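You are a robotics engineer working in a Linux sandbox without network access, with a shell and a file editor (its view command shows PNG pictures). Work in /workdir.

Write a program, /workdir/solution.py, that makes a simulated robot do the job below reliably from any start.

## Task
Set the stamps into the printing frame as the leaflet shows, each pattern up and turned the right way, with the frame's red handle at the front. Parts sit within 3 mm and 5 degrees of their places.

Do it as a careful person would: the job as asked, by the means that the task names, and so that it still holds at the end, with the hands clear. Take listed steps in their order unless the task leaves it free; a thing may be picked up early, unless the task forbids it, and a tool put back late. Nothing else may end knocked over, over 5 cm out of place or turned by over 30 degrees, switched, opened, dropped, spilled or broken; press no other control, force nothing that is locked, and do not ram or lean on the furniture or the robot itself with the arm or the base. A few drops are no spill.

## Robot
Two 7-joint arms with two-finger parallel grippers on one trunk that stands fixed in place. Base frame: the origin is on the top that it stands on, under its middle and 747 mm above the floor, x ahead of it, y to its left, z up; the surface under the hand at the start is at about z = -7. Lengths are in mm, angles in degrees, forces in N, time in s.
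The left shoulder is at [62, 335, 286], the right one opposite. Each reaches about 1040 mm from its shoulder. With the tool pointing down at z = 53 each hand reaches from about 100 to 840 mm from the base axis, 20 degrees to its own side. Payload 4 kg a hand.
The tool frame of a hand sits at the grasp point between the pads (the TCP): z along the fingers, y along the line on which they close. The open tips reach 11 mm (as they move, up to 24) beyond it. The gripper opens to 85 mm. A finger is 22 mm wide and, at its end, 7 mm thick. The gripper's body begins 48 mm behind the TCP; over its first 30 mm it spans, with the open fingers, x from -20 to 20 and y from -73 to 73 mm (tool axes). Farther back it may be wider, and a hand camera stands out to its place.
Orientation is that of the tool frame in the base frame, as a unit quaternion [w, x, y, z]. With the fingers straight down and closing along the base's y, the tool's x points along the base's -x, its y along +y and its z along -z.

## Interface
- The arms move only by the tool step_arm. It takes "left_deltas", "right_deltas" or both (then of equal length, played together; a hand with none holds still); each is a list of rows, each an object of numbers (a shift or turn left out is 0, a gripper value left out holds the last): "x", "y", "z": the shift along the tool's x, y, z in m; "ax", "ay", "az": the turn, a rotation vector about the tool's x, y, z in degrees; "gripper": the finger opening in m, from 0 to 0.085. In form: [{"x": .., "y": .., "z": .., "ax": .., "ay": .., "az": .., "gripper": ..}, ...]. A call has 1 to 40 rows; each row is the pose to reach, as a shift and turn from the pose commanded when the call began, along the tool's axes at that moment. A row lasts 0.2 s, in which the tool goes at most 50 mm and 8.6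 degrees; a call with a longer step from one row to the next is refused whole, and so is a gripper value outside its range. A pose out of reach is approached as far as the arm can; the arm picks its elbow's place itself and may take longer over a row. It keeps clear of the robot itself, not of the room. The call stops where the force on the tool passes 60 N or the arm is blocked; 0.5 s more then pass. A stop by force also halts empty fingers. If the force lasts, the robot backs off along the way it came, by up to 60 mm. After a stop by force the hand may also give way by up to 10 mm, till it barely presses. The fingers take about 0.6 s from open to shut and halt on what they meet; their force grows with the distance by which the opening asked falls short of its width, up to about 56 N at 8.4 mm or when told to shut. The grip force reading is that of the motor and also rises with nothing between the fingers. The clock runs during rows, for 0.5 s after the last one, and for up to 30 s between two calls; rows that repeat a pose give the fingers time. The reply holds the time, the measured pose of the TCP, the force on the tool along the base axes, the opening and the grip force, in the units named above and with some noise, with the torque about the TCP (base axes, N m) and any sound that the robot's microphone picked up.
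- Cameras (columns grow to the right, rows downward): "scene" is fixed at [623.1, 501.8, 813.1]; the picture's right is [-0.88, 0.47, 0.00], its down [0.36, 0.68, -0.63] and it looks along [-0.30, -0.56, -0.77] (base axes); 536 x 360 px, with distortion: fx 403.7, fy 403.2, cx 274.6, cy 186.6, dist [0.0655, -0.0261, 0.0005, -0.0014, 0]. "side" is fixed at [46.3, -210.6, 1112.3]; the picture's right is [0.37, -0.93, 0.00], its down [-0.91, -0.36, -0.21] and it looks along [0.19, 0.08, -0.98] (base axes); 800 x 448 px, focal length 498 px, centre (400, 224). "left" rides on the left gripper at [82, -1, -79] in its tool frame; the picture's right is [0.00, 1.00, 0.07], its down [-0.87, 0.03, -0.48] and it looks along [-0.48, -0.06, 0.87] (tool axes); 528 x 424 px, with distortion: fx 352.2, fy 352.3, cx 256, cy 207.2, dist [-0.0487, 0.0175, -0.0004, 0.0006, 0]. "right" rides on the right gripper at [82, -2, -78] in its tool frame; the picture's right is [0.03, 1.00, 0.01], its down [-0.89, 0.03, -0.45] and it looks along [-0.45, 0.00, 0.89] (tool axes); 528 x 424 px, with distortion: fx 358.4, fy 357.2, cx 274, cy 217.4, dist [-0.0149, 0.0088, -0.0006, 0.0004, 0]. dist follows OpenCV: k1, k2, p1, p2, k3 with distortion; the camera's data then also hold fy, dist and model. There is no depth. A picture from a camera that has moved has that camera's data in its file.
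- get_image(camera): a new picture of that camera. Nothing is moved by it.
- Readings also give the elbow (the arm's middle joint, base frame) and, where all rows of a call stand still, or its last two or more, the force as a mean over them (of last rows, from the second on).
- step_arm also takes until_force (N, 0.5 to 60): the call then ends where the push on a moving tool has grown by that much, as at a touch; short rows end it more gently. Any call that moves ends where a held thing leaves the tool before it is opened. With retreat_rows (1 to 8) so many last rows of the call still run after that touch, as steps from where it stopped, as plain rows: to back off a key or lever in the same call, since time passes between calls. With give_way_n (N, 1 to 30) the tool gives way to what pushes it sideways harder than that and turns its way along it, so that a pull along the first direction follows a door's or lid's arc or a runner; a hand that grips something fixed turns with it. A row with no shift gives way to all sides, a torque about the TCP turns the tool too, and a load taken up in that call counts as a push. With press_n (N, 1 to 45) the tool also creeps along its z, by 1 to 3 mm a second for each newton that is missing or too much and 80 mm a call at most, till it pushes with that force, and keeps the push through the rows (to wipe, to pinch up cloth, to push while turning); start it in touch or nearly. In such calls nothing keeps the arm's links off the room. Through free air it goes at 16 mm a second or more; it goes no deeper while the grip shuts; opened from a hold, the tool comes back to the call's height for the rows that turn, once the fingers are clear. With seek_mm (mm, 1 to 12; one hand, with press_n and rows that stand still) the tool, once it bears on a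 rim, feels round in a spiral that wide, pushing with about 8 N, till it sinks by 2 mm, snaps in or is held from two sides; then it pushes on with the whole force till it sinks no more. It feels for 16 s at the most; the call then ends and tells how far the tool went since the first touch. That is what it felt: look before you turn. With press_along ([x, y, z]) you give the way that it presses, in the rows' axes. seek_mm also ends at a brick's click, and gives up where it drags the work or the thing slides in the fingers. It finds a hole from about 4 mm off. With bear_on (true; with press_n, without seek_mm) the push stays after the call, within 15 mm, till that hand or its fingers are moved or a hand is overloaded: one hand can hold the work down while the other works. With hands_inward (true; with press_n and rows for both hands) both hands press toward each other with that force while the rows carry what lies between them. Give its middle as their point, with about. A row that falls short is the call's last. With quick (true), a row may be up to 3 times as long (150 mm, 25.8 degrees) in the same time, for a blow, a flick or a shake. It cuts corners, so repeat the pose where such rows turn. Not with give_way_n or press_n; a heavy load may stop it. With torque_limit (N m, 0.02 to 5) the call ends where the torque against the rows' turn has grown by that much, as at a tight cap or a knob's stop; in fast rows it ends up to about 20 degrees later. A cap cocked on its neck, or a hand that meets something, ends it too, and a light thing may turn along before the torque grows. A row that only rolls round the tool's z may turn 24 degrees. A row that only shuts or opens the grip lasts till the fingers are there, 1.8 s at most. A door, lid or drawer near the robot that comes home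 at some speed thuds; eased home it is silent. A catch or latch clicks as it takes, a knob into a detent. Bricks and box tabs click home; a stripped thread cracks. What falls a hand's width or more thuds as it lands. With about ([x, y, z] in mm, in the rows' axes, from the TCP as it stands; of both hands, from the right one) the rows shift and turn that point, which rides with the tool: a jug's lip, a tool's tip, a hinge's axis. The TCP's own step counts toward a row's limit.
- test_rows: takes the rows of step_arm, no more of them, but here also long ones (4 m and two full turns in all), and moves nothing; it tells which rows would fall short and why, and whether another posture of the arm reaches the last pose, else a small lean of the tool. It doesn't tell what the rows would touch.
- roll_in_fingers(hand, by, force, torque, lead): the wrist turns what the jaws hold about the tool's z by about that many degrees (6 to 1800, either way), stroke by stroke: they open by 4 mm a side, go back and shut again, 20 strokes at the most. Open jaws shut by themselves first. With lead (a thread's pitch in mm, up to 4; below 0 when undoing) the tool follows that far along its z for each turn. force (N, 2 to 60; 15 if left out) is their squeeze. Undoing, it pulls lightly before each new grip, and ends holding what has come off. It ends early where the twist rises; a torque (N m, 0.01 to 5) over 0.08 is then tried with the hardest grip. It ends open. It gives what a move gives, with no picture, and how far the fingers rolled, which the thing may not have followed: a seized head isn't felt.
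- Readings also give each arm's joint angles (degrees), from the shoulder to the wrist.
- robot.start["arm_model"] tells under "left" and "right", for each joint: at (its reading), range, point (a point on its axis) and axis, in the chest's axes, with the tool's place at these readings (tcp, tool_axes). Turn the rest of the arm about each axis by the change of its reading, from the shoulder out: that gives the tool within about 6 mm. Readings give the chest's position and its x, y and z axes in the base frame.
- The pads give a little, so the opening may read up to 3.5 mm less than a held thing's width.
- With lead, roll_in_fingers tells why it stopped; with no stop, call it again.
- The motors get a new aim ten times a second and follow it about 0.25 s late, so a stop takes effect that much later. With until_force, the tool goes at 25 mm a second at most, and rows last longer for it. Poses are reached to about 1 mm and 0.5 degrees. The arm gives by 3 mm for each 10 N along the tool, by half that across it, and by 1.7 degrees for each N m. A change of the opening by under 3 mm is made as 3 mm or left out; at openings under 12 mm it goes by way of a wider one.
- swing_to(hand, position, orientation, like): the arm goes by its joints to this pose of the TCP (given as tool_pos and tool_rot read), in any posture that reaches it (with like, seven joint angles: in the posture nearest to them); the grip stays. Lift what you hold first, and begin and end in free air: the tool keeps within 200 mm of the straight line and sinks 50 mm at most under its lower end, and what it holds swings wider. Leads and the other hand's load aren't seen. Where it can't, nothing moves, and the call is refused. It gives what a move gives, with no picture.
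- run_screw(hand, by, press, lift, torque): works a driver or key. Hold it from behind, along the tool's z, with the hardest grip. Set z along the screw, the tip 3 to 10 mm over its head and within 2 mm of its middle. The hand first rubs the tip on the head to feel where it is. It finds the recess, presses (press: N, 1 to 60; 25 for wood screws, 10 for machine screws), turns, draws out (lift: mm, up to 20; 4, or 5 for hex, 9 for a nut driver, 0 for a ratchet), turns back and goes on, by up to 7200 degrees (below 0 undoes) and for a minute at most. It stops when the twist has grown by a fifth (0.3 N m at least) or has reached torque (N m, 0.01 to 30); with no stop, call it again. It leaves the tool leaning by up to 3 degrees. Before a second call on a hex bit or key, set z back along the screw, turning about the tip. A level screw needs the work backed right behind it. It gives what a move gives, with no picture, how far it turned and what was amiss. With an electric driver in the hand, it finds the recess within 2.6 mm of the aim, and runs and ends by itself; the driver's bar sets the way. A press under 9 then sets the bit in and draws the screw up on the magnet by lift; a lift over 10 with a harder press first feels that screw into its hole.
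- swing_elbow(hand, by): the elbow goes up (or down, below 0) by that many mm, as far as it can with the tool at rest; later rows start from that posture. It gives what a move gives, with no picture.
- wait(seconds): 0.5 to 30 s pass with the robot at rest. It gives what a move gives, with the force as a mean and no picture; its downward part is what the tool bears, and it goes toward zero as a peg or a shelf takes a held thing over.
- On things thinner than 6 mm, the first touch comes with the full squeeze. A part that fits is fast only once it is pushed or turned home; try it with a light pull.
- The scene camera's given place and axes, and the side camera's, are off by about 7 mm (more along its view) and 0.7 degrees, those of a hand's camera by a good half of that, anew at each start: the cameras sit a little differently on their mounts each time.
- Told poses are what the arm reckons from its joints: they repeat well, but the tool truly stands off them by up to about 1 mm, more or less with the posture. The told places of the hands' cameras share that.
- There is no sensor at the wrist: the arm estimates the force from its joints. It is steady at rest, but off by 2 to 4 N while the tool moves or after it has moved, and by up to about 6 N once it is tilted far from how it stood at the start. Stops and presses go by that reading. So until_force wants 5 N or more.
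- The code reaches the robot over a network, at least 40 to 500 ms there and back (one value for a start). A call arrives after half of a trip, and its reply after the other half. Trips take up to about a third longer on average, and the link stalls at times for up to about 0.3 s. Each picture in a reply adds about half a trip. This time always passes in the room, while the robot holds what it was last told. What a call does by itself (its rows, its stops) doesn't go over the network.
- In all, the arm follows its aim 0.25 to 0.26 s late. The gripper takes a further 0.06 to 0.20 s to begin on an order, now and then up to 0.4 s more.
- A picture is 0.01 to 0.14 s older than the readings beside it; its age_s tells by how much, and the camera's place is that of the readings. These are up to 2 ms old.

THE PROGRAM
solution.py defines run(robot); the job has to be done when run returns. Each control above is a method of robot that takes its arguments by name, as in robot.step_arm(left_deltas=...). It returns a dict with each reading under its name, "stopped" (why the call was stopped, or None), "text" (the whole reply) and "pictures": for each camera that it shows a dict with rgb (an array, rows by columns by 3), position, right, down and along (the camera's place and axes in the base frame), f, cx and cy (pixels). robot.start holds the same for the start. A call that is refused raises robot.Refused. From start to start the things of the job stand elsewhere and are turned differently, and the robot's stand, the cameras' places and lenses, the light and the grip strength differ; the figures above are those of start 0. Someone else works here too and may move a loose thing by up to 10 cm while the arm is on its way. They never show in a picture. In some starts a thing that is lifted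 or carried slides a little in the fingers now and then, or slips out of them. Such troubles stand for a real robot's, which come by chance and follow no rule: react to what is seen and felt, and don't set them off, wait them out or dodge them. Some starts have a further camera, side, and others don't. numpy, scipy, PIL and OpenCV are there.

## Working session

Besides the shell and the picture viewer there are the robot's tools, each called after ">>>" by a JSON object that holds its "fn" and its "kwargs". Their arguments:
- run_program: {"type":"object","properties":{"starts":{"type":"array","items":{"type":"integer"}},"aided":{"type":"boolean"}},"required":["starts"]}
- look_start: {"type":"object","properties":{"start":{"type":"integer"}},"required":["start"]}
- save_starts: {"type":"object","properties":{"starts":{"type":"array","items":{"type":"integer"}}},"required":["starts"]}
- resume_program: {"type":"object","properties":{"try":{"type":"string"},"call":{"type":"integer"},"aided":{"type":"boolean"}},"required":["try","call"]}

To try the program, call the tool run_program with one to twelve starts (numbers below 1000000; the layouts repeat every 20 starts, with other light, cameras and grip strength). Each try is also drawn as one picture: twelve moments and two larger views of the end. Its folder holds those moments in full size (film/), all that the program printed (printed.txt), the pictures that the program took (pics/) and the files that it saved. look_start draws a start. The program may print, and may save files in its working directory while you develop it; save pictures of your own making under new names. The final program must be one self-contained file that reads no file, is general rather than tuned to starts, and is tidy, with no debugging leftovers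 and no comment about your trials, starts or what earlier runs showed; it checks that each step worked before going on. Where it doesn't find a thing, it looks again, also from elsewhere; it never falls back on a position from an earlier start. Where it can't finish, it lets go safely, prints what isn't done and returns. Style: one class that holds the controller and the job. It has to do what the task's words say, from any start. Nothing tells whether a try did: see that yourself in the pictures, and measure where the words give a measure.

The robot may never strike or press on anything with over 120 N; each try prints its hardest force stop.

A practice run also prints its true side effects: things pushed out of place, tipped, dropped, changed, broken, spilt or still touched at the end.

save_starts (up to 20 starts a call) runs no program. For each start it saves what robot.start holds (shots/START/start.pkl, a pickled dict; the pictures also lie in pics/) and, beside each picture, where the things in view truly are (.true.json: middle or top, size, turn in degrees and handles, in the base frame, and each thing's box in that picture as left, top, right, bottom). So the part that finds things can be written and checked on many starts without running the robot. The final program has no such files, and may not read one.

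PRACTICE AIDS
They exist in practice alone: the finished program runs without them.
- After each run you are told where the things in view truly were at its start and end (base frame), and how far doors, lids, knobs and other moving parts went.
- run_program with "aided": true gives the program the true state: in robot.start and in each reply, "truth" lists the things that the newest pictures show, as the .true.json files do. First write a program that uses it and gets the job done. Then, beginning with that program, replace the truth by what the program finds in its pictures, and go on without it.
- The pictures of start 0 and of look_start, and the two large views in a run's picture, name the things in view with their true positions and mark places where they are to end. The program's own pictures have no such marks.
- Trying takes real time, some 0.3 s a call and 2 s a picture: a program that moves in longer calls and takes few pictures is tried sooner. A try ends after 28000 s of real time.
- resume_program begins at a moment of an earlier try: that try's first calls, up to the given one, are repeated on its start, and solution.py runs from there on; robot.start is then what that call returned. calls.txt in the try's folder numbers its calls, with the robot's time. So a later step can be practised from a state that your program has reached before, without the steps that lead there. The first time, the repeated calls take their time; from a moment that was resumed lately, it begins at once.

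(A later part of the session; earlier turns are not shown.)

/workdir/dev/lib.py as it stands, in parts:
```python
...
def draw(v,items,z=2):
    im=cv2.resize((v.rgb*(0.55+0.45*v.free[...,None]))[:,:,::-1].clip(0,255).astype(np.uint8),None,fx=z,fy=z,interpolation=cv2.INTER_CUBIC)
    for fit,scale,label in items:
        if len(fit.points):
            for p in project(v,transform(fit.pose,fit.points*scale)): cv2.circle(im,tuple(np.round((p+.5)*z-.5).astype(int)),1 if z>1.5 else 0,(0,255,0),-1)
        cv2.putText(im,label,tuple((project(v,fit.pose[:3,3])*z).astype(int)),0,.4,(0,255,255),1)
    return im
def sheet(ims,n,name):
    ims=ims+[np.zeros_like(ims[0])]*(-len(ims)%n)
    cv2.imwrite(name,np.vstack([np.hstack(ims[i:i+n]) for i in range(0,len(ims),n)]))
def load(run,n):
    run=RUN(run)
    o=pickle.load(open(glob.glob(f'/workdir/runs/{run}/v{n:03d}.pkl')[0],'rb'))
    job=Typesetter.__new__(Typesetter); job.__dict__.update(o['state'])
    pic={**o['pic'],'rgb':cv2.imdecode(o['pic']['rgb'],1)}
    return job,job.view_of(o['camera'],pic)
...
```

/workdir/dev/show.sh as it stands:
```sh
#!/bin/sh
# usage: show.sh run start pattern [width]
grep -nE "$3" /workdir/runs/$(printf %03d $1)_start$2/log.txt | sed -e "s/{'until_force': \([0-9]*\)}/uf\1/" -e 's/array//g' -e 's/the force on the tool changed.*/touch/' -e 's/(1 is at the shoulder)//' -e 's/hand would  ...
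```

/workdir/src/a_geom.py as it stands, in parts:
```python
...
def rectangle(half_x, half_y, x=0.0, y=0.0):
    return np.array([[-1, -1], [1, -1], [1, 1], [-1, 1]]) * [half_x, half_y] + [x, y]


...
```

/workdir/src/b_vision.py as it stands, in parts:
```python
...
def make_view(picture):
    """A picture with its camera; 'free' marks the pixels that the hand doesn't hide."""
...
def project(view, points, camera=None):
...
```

```bash
cd /workdir && dev/show.sh 10 13 'play' | sed -n '22,50p' | cut -c1-170; python - <<'EOF'
import cv2,glob,numpy as np
f=sorted(glob.glob('/workdir/runs/010_start13/film/*.png')); print(f)
import pickle
ims=[cv2.resize(cv2.imread(f[-1]),(800,540))]
for s in (0,7,10):
    ims.append(cv2.resize(pickle.load(open(f'/workdir/shots/{s}/start.pkl','rb'))['pictures']['side']['rgb'][150:,200:640,::-1],(800,540)))
cv2.imwrite('/workdir/tmp/a.png',np.vstack([np.hstack(ims[:2]),np.hstack(ims[2:])]))
EOF
```

```text
60: play t=117 right 4 (67.6 114.4 24.8 | -0.4 tilt 0.0) err [-0.31 0.53 -0.66 -0. -0.11 0.37] F [-0.4, -1.1, 1.6] gap 53.2 j7 -24.1 el [-217. -13. 289.] uf12 
61: play t=118 right 2 (67.3 114.9 24.1 | 0.0 tilt 0.1) err [ 0.3 -0.3 1.3 0.11 -0. 0. ] F [-0.3, -0.5, 3.9] gap 37.1 j7 -24.0 el [-217. -13. 291.] 
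62: play t=120 right 3 (67.6 114.4 82.1 | -0.4 tilt 0.0) err [-0.11 -0.27 -0.5 -0.34 0. -0.09] F [0.3, -0.8, 0.6] gap 37.1 j7 -24.2 el [-210. -8. 311.] 
71: play t=122 right 3 (112.4 173.2 82.1 | -0.5 tilt 0.0) err [ 0.21 0.33 -0.1 0.12 0.11 -0. ] F [0.3, -1.5, 0.8] gap 37.1 j7 -29.0 el [-160. 23. 348.] 
72: play t=123 right 2 (112.4 173.2 55.1 | -0.5 tilt 0.0) err [-0.39 -0.17 0.2 0.23 0.11 -0. ] F [0.2, -0.3, 2.1] gap 37.1 j7 -28.6 el [-163. 24. 332.] 
73: play t=126 right 9 (112.4 173.2 23.1 | -0.5 tilt 0.0) err [ 0.61 -0.17 2.5 0.11 -0. -0.11] F [-0.3, -0.2, 5.6] gap 37.1 j7 -28.4 el [-164. 25. 315.] uf8 
74: play t=128 right 2 (113.0 173.0 25.6 | -0.6 tilt 0.1) err [ 0.2 -0.2 0. 0. 0. 0. ] F [0.0, 0.2, 1.7] gap 45.8 j7 -28.4 el [-164. 25. 315.] 
75: play t=129 right 3 (113.2 172.8 82.1 | -0.6 tilt 0.1) err [-1.5 0.3 -2.3 0. -0. 0. ] F [0.3, 0.0, -0.2] gap 45.8 j7 -29.2 el [-162. 22. 353.] 
77: play t=131 right 1 (112.4 173.2 82.1 | -0.5 tilt 0.0) err [ 0.71 0.03 -0.1 -0.12 -0.34 -0. ] F [-1.6, 0.0, 0.3] gap 52.8 j7 -29.5 el [-162. 22. 353.] 
80: play t=132 right 2 (113.1 173.2 44.3 | -0.5 tilt 0.0) err [-0.04 0.26 -0.13 -0.34 0.35 -0.03] F [-0.8, 0.2, 2.2] gap 52.8 j7 -28.7 el [-161. 26. 327.] 
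81: play t=134 right 4 (113.1 173.2 24.8 | -0.5 tilt 0.0) err [ 0.06 0.36 0.1 0.23 -0. 0.09] F [0.0, -0.5, 3.0] gap 52.8 j7 -28.4 el [-164. 25. 315.] uf12 
82: play t=135 right 2 (113.2 173.6 24.9 | -0.5 tilt 0.2) err [-0.1 -0.1 -0.2 -0.11 0. 0. ] F [-0.1, -0.4, 3.3] gap 37.1 j7 -28.4 el [-164. 25. 315.] 
83: play t=136 right 3 (113.1 173.2 82.1 | -0.5 tilt 0.0) err [-0.34 -0.44 0.4 0.11 -0. 0.09] F [-0.2, 0.4, -0.8] gap 37.1 j7 -29.1 el [-161. 22. 355.] 
92: play t=139 right 3 (47.7 190.9 82.1 | -0.5 tilt 0.0) err [ 0.12 0.04 -0.7 0.11 -0.12 -0. ] F [0.0, -1.5, 0.3] gap 37.1 j7 -38.6 el [-197. -3. 349.] 
93: play t=140 right 2 (47.7 190.9 55.1 | -0.5 tilt 0.0) err [ 0.22 0.34 0.1 0.23 -0. -0. ] F [-1.0, 0.4, 1.9] gap 37.1 j7 -38.2 el [-199. -2. 334.] 
94: play t=143 right 9 (47.7 190.9 23.1 | -0.5 tilt 0.0) err [ 0.72 -0.16 1.7 -0.12 -0.11 -0. ] F [1.3, 0.2, 4.6] gap 37.1 j7 -38.0 el [-200. -0. 312.] uf8 
95: play t=144 right 2 (48.4 190.7 24.8 | -0.5 tilt 0.2) err [-0.6 -0.8 -1.3 0. -0. -0.11] F [0.7, -0.2, 1.1] gap 45.8 j7 -38.0 el [-201. -1. 311.] 
96: play t=145 right 3 (47.8 189.9 82.1 | -0.6 tilt 0.2) err [-0.7 0.4 -0. 0.11 -0. 0. ] F [1.5, -1.9, 1.3] gap 45.8 j7 -38.6 el [-197. -3. 347.] 
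98: play t=150 right 15 (143.3 107.6 82.1 | 102.5 tilt 0.0) err [ 0.91 0.44 0.3 -0.25 0.05 0.27] F [-0.9, 0.0, 0.7] gap 52.8 j7 87.9 el [-155. 28. 339.] 
101: play t=151 right 2 (143.0 107.4 44.1 | 102.5 tilt 0.0) err [-0.39 -0.15 -0.49 0.02 -0.16 -0.38] F [-0.3, -0.8, 2.3] gap 52.8 j7 87.6 el [-160. 28. 315.] 
102: play t=153 right 4 (143.0 107.4 24.6 | 102.5 tilt 0.0) err [ 0.41 -0.25 0.43 0.3 0.2 0.12] F [0.1, -1.0, 2.2] gap 52.8 j7 88.6 el [-159. 29. 300.] uf12 
103: play t=154 right 2 (143.4 107.2 25.0 | 102.6 tilt 0.4) err [ 0. 0.1 0. -0.52 0.27 0. ] F [0.2, -0.7, 1.5] gap 37.1 j7 88.4 el [-157. 30. 301.] 
104: play t=156 right 3 (143.0 107.4 82.1 | 102.5 tilt 0.0) err [-0.39 0.05 0.2 -0.05 -0.25 0.19] F [-0.8, -1.3, 0.1] gap 37.1 j7 87.7 el [-158. 26. 339.] 
['/workdir/runs/010_start13/film/00_0s.png', '/workdir/runs/010_start13/film/01_13s.png', '/workdir/runs/010_start13/film/02_31s.png', '/workdir/runs/010_start13/film/03_49s.png', '/workdir/runs/010_start13/film/04_79s.png', '/workdir/runs/010_start13/film/05_91s.png', '/workdir/runs/010_start13/film/06_108s.png', '/workdir/runs/010_start13/film/07_122s.png', '/workdir/runs/010_start13/film/08_136s.png', '/workdir/runs/010_start13/film/09_161s.png', '/workdir/runs/010_start13/film/10_179s.png', '/workdir/runs/010_start13/film/11_196s.png']
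```

View /workdir/tmp/a.png

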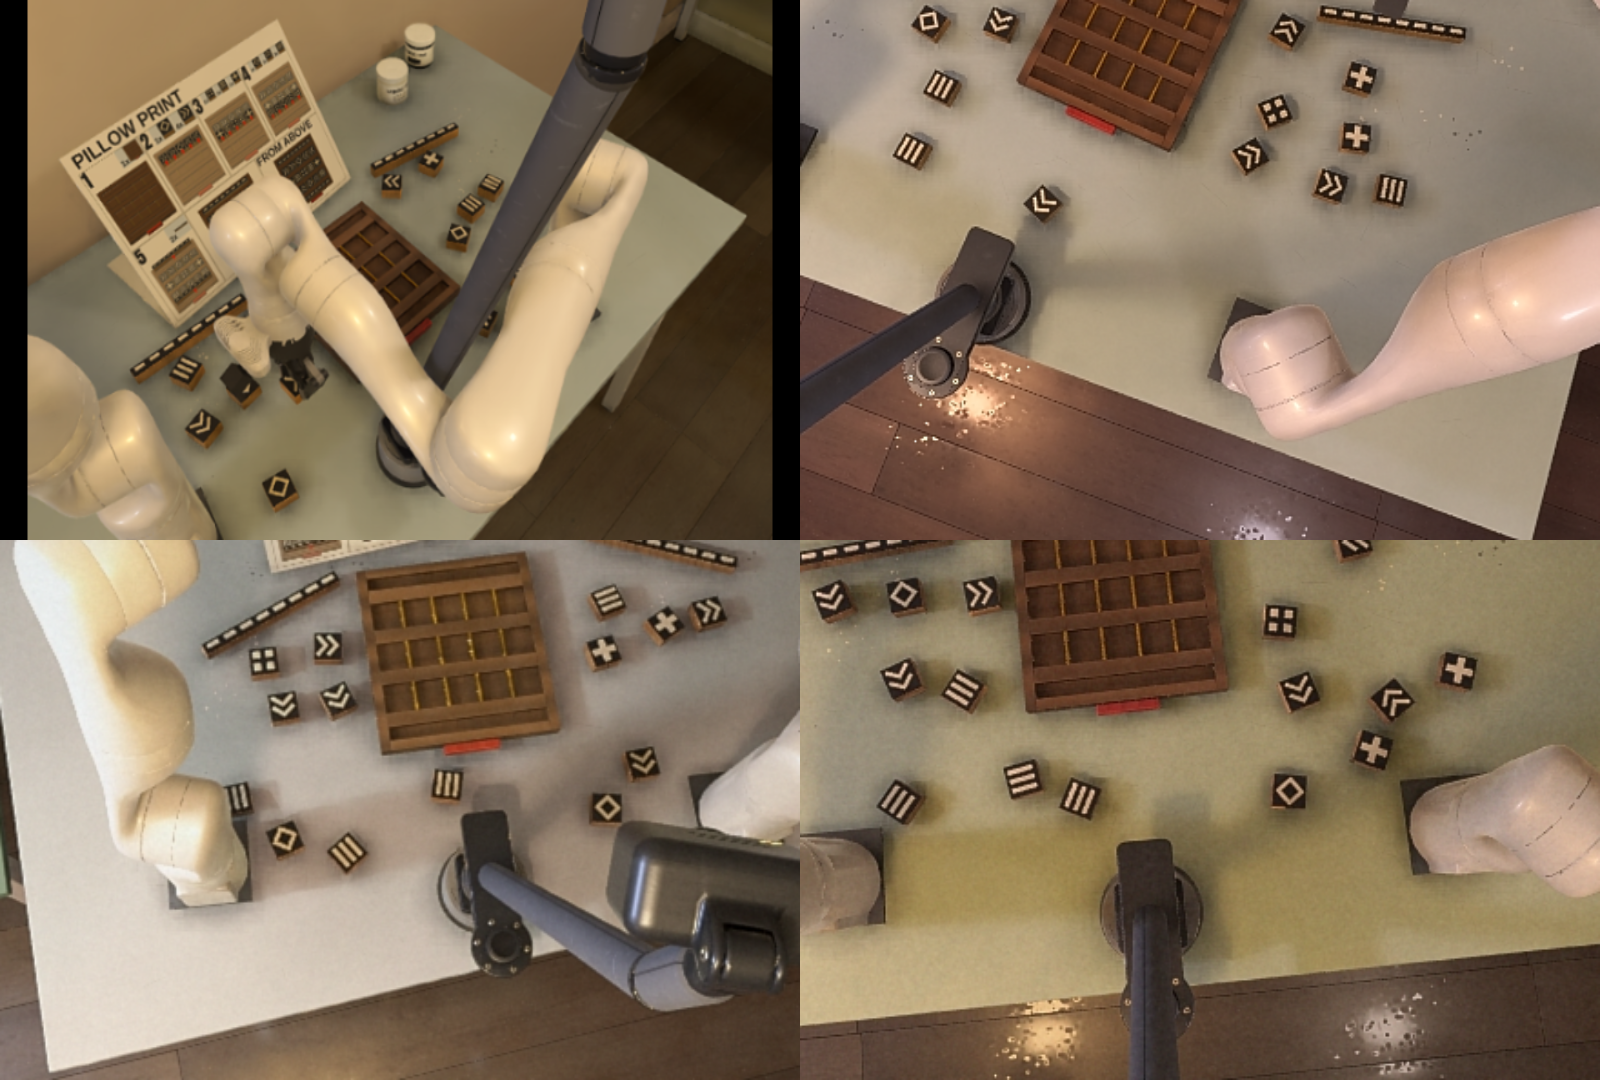

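```bash
cd /workdir && cat > dev/t13.py <<'EOF'
from lib import *
def ray(s,px):
    v=make_view(pickle.load(open(f'shots/{s}/start.pkl','rb'))['pictures']['side'])
    p=np.array([px[0]*440/800+200,px[1]*298/540+150]); d=v.camera[:3,:3]@np.r_[(p-v.centre)/v.focal,1]
    return v.camera[:3,3],d/np.linalg.norm(d)
def tri(*R):
    A=sum(np.eye(3)-np.outer(d,d) for o,d in R); b=sum((np.eye(3)-np.outer(d,d))@o for o,d in R); x=np.linalg.solve(A,b)
    return x,[round(np.linalg.norm(np.cross(x-o,d)),1) for o,d in R]
print(tri(ray(0,(192,230)),ray(7,(483,272)),ray(10,(345,300))))
print(tri(ray(0,(170,298)),ray(7,(490,338)),ray(10,(347,378))))
ims=[]
for s in (0,2,22,5,6,13,14,19):
    v=make_view(pickle.load(open(f'shots/{s}/start.pkl','rb'))['pictures']['scene' if s in(0,13) else 'side'])
    z=3; im=np.pad(draw(v,[],z),((400,400),(400,400),(0,0)))
    P=lambda p:(project(v,p)*z+400).astype(np.int32)
    for h in (0,100,200,300): cv2.polylines(im,[P(np.c_[rectangle(50,50),[h]*4])],True,(0,255,0),1)
    cv2.polylines(im,[P([[0,0,0],[0,0,600]])],False,(0,0,255),1)
    c=P([0,0,150]); ims.append(cv2.getRectSubPix(im,(450,450),tuple(map(float,c))))
sheet(ims,4,'tmp/a.png')
EOF
python dev/t13.py
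```

```text
(array([ 76.01,   3.1 , 102.4 ]), [np.float64(5.4), np.float64(4.6), np.float64(5.8)])
(array([ 0.25,  3.66, 77.77]), [np.float64(8.7), np.float64(5.3), np.float64(3.9)])
```

View /workdir/tmp/a.png

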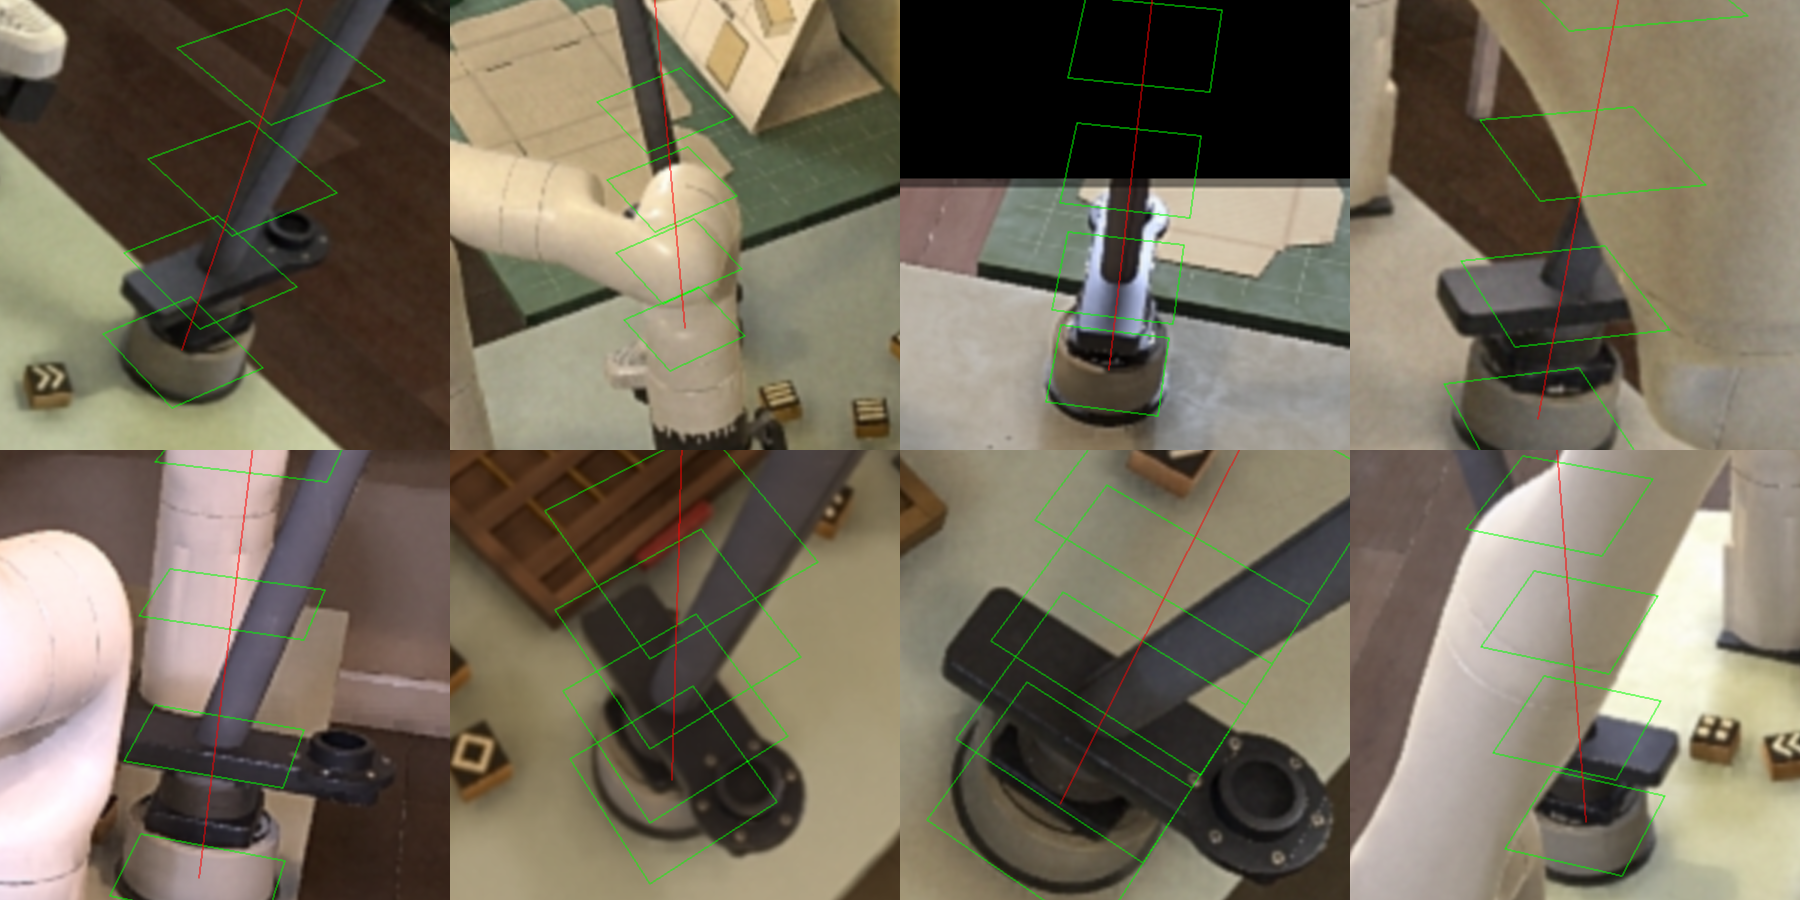

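```bash
cd /workdir && ls -la . src dev runs && cat build.sh && wc -l src/*.py && cat src/a_geom.py
```

```text
.:
total 116
drwxr-xr-x  9 agent agent  4096 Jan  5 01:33 .
drwxr-xr-x 22 root  root   4096 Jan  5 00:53 ..
-rwxr-xr-x  1 agent agent   219 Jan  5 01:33 build.sh
drwxr-xr-x  2 agent agent  4096 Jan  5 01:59 dev
-rw-r--r--  1 agent agent  1364 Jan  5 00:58 mont.py
drwxr-xr-x  2 agent agent  4096 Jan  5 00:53 pics
drwxr-xr-x 13 agent agent  4096 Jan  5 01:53 runs
drwxr-xr-x 32 agent agent  4096 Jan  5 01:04 shots
-rw-r--r--  1 agent agent 70089 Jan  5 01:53 solution.py
drwxr-xr-x  2 agent agent  4096 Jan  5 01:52 src
drwxr-xr-x  3 agent agent  4096 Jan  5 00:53 start0
drwxr-xr-x  2 agent agent  4096 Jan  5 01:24 tmp

dev:
total 88
drwxr-xr-x 2 agent agent 4096 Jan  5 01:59 .
drwxr-xr-x 9 agent agent 4096 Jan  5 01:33 ..
-rw-r--r-- 1 agent agent 1371 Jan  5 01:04 base.py
-rw-r--r-- 1 agent agent 1199 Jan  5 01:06 cam.py
-rw-r--r-- 1 agent agent  492 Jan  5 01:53 ed.py
-rw-r--r-- 1 agent agent 2024 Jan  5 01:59 lib.py
-rwxr-xr-x 1 agent agent  349 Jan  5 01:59 show.sh
-rw-r--r-- 1 agent agent  431 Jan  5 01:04 t1.py
-rw-r--r-- 1 agent agent  762 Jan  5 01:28 t10.py
-rw-r--r-- 1 agent agent  634 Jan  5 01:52 t11.py
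-rw-r--r-- 1 agent agent 1586 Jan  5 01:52 t12.py
-rw-r--r-- 1 agent agent 1135 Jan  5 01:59 t13.py
-rw-r--r-- 1 agent agent  585 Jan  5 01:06 t2.py
-rw-r--r-- 1 agent agent 1499 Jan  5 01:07 t3.py
-rw-r--r-- 1 agent agent  532 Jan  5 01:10 t4.py
-rw-r--r-- 1 agent agent  572 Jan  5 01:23 t5.py
-rw-r--r-- 1 agent agent 1707 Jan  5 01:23 t6.py
-rw-r--r-- 1 agent agent 1757 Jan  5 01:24 t7.py
-rw-r--r-- 1 agent agent 1582 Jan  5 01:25 t8.py
-rw-r--r-- 1 agent agent  717 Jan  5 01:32 t9.py
-rw-r--r-- 1 agent agent 4570 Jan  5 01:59 trace.py

runs:
total 52
drwxr-xr-x 13 agent agent 4096 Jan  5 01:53 .
drwxr-xr-x  9 agent agent 4096 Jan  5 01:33 ..
drwxr-xr-x  3 agent agent 4096 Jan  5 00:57 002_start1
drwxr-xr-x  4 agent agent 4096 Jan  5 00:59 003_start0
drwxr-xr-x  4 agent agent 4096 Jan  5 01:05 005_start17
drwxr-xr-x  4 agent agent 4096 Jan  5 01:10 006_start0
drwxr-xr-x  4 agent agent 4096 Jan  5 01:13 007_start0
drwxr-xr-x  4 agent agent 4096 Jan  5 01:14 008_start0
drwxr-xr-x  4 agent agent 4096 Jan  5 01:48 009_start0
drwxr-xr-x  4 agent agent 4096 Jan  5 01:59 010_start13
drwxr-xr-x  4 agent agent 4096 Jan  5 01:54 010_start2
drwxr-xr-x  4 agent agent 4096 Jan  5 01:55 010_start3
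drwxr-xr-x  4 agent agent 4096 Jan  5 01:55 010_start7

src:
total 80
drwxr-xr-x 2 agent agent  4096 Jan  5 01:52 .
drwxr-xr-x 9 agent agent  4096 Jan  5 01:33 ..
-rw-r--r-- 1 agent agent  7555 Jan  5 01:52 a_geom.py
-rw-r--r-- 1 agent agent 21850 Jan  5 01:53 b_vision.py
-rw-r--r-- 1 agent agent  4149 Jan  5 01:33 c_room.py
-rw-r--r-- 1 agent agent 31958 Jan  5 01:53 d_job.py
#!/bin/sh
cd /workdir
if [ "$1" = final ]; then cat src/*.py > solution.py; else cat src/*.py dev/trace.py $1 > solution.py; fi
python -c "import ast;ast.parse(open('/workdir/solution.py').read())" && wc -l solution.py
  196 src/a_geom.py
  406 src/b_vision.py
   89 src/c_room.py
  574 src/d_job.py
 1265 total
"""Sets the stamps and border strips into the printing frame as the leaflet shows.

Lengths are in mm and angles in degrees. Poses are 4 x 4 matrices in the base frame.
The shapes below are proportions: their true size is measured in the pictures.
"""
import itertools
from collections import Counter
from types import SimpleNamespace as Record

import cv2
import numpy as np
from scipy import ndimage, optimize
from scipy.sparse.csgraph import connected_components
from scipy.spatial.transform import Rotation

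HANDS = ("left", "right")
UP = np.array([0.0, 0.0, 1.0])
TOOL_DOWN = np.diag([1.0, -1.0, -1.0])
WIDE_OPEN, HAND_LENGTH, WRIST_REACH, ROLL_LIMIT = 85.0, 310.0, (248.0, 728.0), 165.0

# A piece (stamp or strip) has its origin in the middle of its underside.
WOOD_TOP, PLATE_TOP, RELIEF_TOP = 20.6, 23.35, 25.7
STAMP_HALF, STRIP_HALF = (18.0, 18.0), (98.0, 8.0)
DASH_PITCH, DASHES = 24.3, 8
SYMMETRY = {"chevron": 360, "bar": 180, "cross": 90, "dot": 90, "diamond": 90, "strip": 180}
STAMPS = [kind for kind in SYMMETRY if kind != "strip"]

# The frame has its origin in the middle of its top face and its handle toward -y.
FRAME_HALF, FRAME_HEIGHT, POCKET_DEPTH = (111.1, 121.1), 24.0, 8.0
CELL_HALF, SLOT_HALF = (18.55, 18.55), (98.9, 8.55)
HANDLE_HALF, HANDLE_OUT = 34.0, 12.0
CELLS = [(40.2 * column, 55.2 * row) for row in (1, 0, -1) for column in range(-2, 3)]
SLOTS = [(0.0, 100.4), (0.0, -100.4)]
POCKETS = CELLS + SLOTS
STEPS = [range(0, 5), range(5, 10), range(10, 15), range(15, 17)]

# The leaflet has its origin under the middle of its lower edge and leans back toward +y, where the wall is.
SHEET_HALF, SHEET_LENGTH, SHEET_SLOPE, WALL_BEHIND = 210.0, 305.0, 60.0, 175.0
PANEL_PLACE = (126.0, 73.0)

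# Heights: of the finger tips over a held piece's underside, and of that over the table while it is carried.
TIP_HEIGHT, CARRY_HEIGHT = 10.0, 57.0


# ---------------------------------------------------------------- geometry

def turn(x=0.0, y=0.0, z=0.0):
    return Rotation.from_rotvec([x, y, z], degrees=True).as_matrix()


def turn_of(rotation):
    return Rotation.from_matrix(rotation[..., :3, :3]).as_rotvec(degrees=True)


def make_pose(place=(0, 0, 0), rotation=np.eye(3)):
    pose = np.eye(4)
    pose[:3, :3], pose[:3, 3] = rotation, place
    return pose


def inverse(pose):
    return make_pose(-pose[:3, :3].T @ pose[:3, 3], pose[:3, :3].T)


def shifted(pose, shift):
    return make_pose(shift) @ pose


def transform(pose, points):
    return np.asarray(points, float) @ pose[:3, :3].T + pose[:3, 3]


def heading(vector):
    return np.degrees(np.arctan2(vector[1], vector[0]))


def wrap(angle, period=360):
    return (angle + period / 2) % period - period / 2


def apart(first, second):
    """Level distance between two poses."""
    return np.linalg.norm(first[:2, 3] - second[:2, 3])


def grid(xs, ys, z=0.0):
    x, y = np.meshgrid(xs, ys)
    return np.stack([x, y, np.full_like(x, z, dtype=float)], -1)


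def corners(low, high):
    return np.array(list(itertools.product(*zip(low, high))), float)


def rectangle(half_x, half_y, x=0.0, y=0.0):
    return np.array([[-1, -1], [1, -1], [1, 1], [-1, 1]]) * [half_x, half_y] + [x, y]


# ---------------------------------------------------------------- shapes

def half_size(kind):
    return np.array(STRIP_HALF if kind == "strip" else STAMP_HALF)


def piece_box(kind):
    x, y = half_size(kind)
    return np.array([[-x, -y, 0.0], [x, y, RELIEF_TOP]])


def relief(kind):
    """Outlines of the white pattern, anticlockwise; a hole runs clockwise."""
    arrow = np.array([[0.8, 0], [-10.8, 13.7], [-13.8, 11.3], [-4.5, 0], [-13.8, -11.3], [-10.8, -13.7]])
    rhombus = np.array([[1.0, 0], [0, 1], [-1, 0], [0, -1]])
    arm = np.array([[3.6, -3.6], [14.1, -3.6], [14.1, 3.6]])
    return {
        "chevron": [arrow, arrow + [13.1, 0]],
        "bar": [rectangle(13.5, 2.4, 0, y) for y in (-10, 0, 10)],
        "cross": [np.vstack([arm @ turn(z=90 * i)[:2, :2].T for i in range(4)])],
        "dot": [rectangle(4.2, 4.2, x, y) for x in (-8, 8) for y in (-8, 8)],
        "diamond": [15.3 * rhombus, 9.7 * rhombus[::-1]],
        "strip": [rectangle(7.7, 2.6, DASH_PITCH * (i - (DASHES - 1) / 2)) for i in range(DASHES)],
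    }[kind]


def pattern(kind, points):
    """Whiteness (0 to 1) of a piece's face at these points of it, slightly blurred."""
    middle, zoom = np.array([440, 120]), 4
    canvas = np.zeros(2 * middle[::-1], np.uint8)
    cv2.fillPoly(canvas, [np.round(line * zoom + middle).astype(np.int32) for line in relief(kind)], 1)
    canvas = cv2.GaussianBlur(canvas.astype(np.float32), None, 0.8 * zoom)
    return sample(canvas, points[..., :2] * zoom + middle)


def edges(outline, z, step, side=0, bright=0, wall=0.0, slack=0.0):
    """Points along an outline, one a row: place (3), tangent (3), side, bright, wall, slack.

    side: 1 if the edge shows only where the wall under it faces the camera, -1 if only where it doesn't.
    bright: 1 if the inside is the brighter, -1 if the darker. wall, slack: doubt in its height and place.
    """
    rows = []
    for start, end in zip(outline, np.roll(outline, -1, axis=0)):
        length = np.linalg.norm(end - start)
        along = (end - start) / length
        count = max(1, round((length - 2) / step))
        for distance in 1 + (np.arange(count) + 0.5) / count * (length - 2):
            rows.append([*(start + along * distance), z, *along, 0, side, bright, wall, slack])
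    return np.array(rows)


def piece_edges(kind):
    plate = rectangle(*(half_size(kind) - 0.5))
    parts = [edges(plate, PLATE_TOP, 3, side=-1, bright=-1),
             edges(plate, WOOD_TOP, 3, side=1, bright=-1),
             edges(rectangle(*half_size(kind)), 1.2, 3, side=1, slack=0.2)]
    for line in relief(kind):
        parts.append(edges(line, RELIEF_TOP, 2.5, side=-1, bright=1))
        parts.append(edges(line, RELIEF_TOP, 2.5, side=1, bright=1, wall=1.5))
    return np.vstack(parts)


def frame_edges():
    parts = [edges(rectangle(*FRAME_HALF), 0, 4, side=-1),
             edges(rectangle(*FRAME_HALF), -FRAME_HEIGHT, 4, side=1, slack=0.3)]
    for x, y in SLOTS:
        parts.append(edges(rectangle(*SLOT_HALF, x, y)[::-1], 0, 4))
    for x, y in CELLS:
        pocket = rectangle(*CELL_HALF, x, y)[::-1]
        floor = edges(pocket, -POCKET_DEPTH, 4, side=1, slack=0.4)
        under_brass = (floor[:, 3] == 0) & (np.abs(floor[:, 0]) < STRIP_HALF[0])
        parts += [edges(pocket, 0, 4), floor[under_brass]]
    return np.vstack(parts)


EDGES = {kind: piece_edges(kind) for kind in SYMMETRY}
FRAME_EDGES = frame_edges()


def tip_reach(gap):
    """How far the finger tips reach beyond the TCP at this opening."""
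    return np.sqrt(57.15 ** 2 - (gap / 2 - 5.4) ** 2) - 32.8


def hand_boxes(gap):
    """Boxes (low corner, high corner) in the tool frame round the hand; the fingers come first."""
    tip, pad = tip_reach(gap), gap / 2
    boxes = []
    for low, high in (((-11, pad, tip - 18), (11, pad + 7.5, tip)),
                      ((-11, pad, tip - 40), (11, pad + 16, tip - 18)),
                      ((-17, pad, tip - 62), (17, pad + 33, tip - 40)),
                      ((-19, 0, -78), (19, max(60, pad + 31), -48))):
        boxes += [(low, high), ((low[0], -high[1], low[2]), (high[0], -low[1], high[2]))]
    return boxes + [((-38, -44, -135), (38, 44, -70)), ((-68, -25, -130), (-38, 25, -75)),
                    ((38, -24, -130), (110, 24, -70)), ((-42, -42, -350), (42, 42, -135)),
                    ((42, -48, -195), (90, 48, -135))]
```

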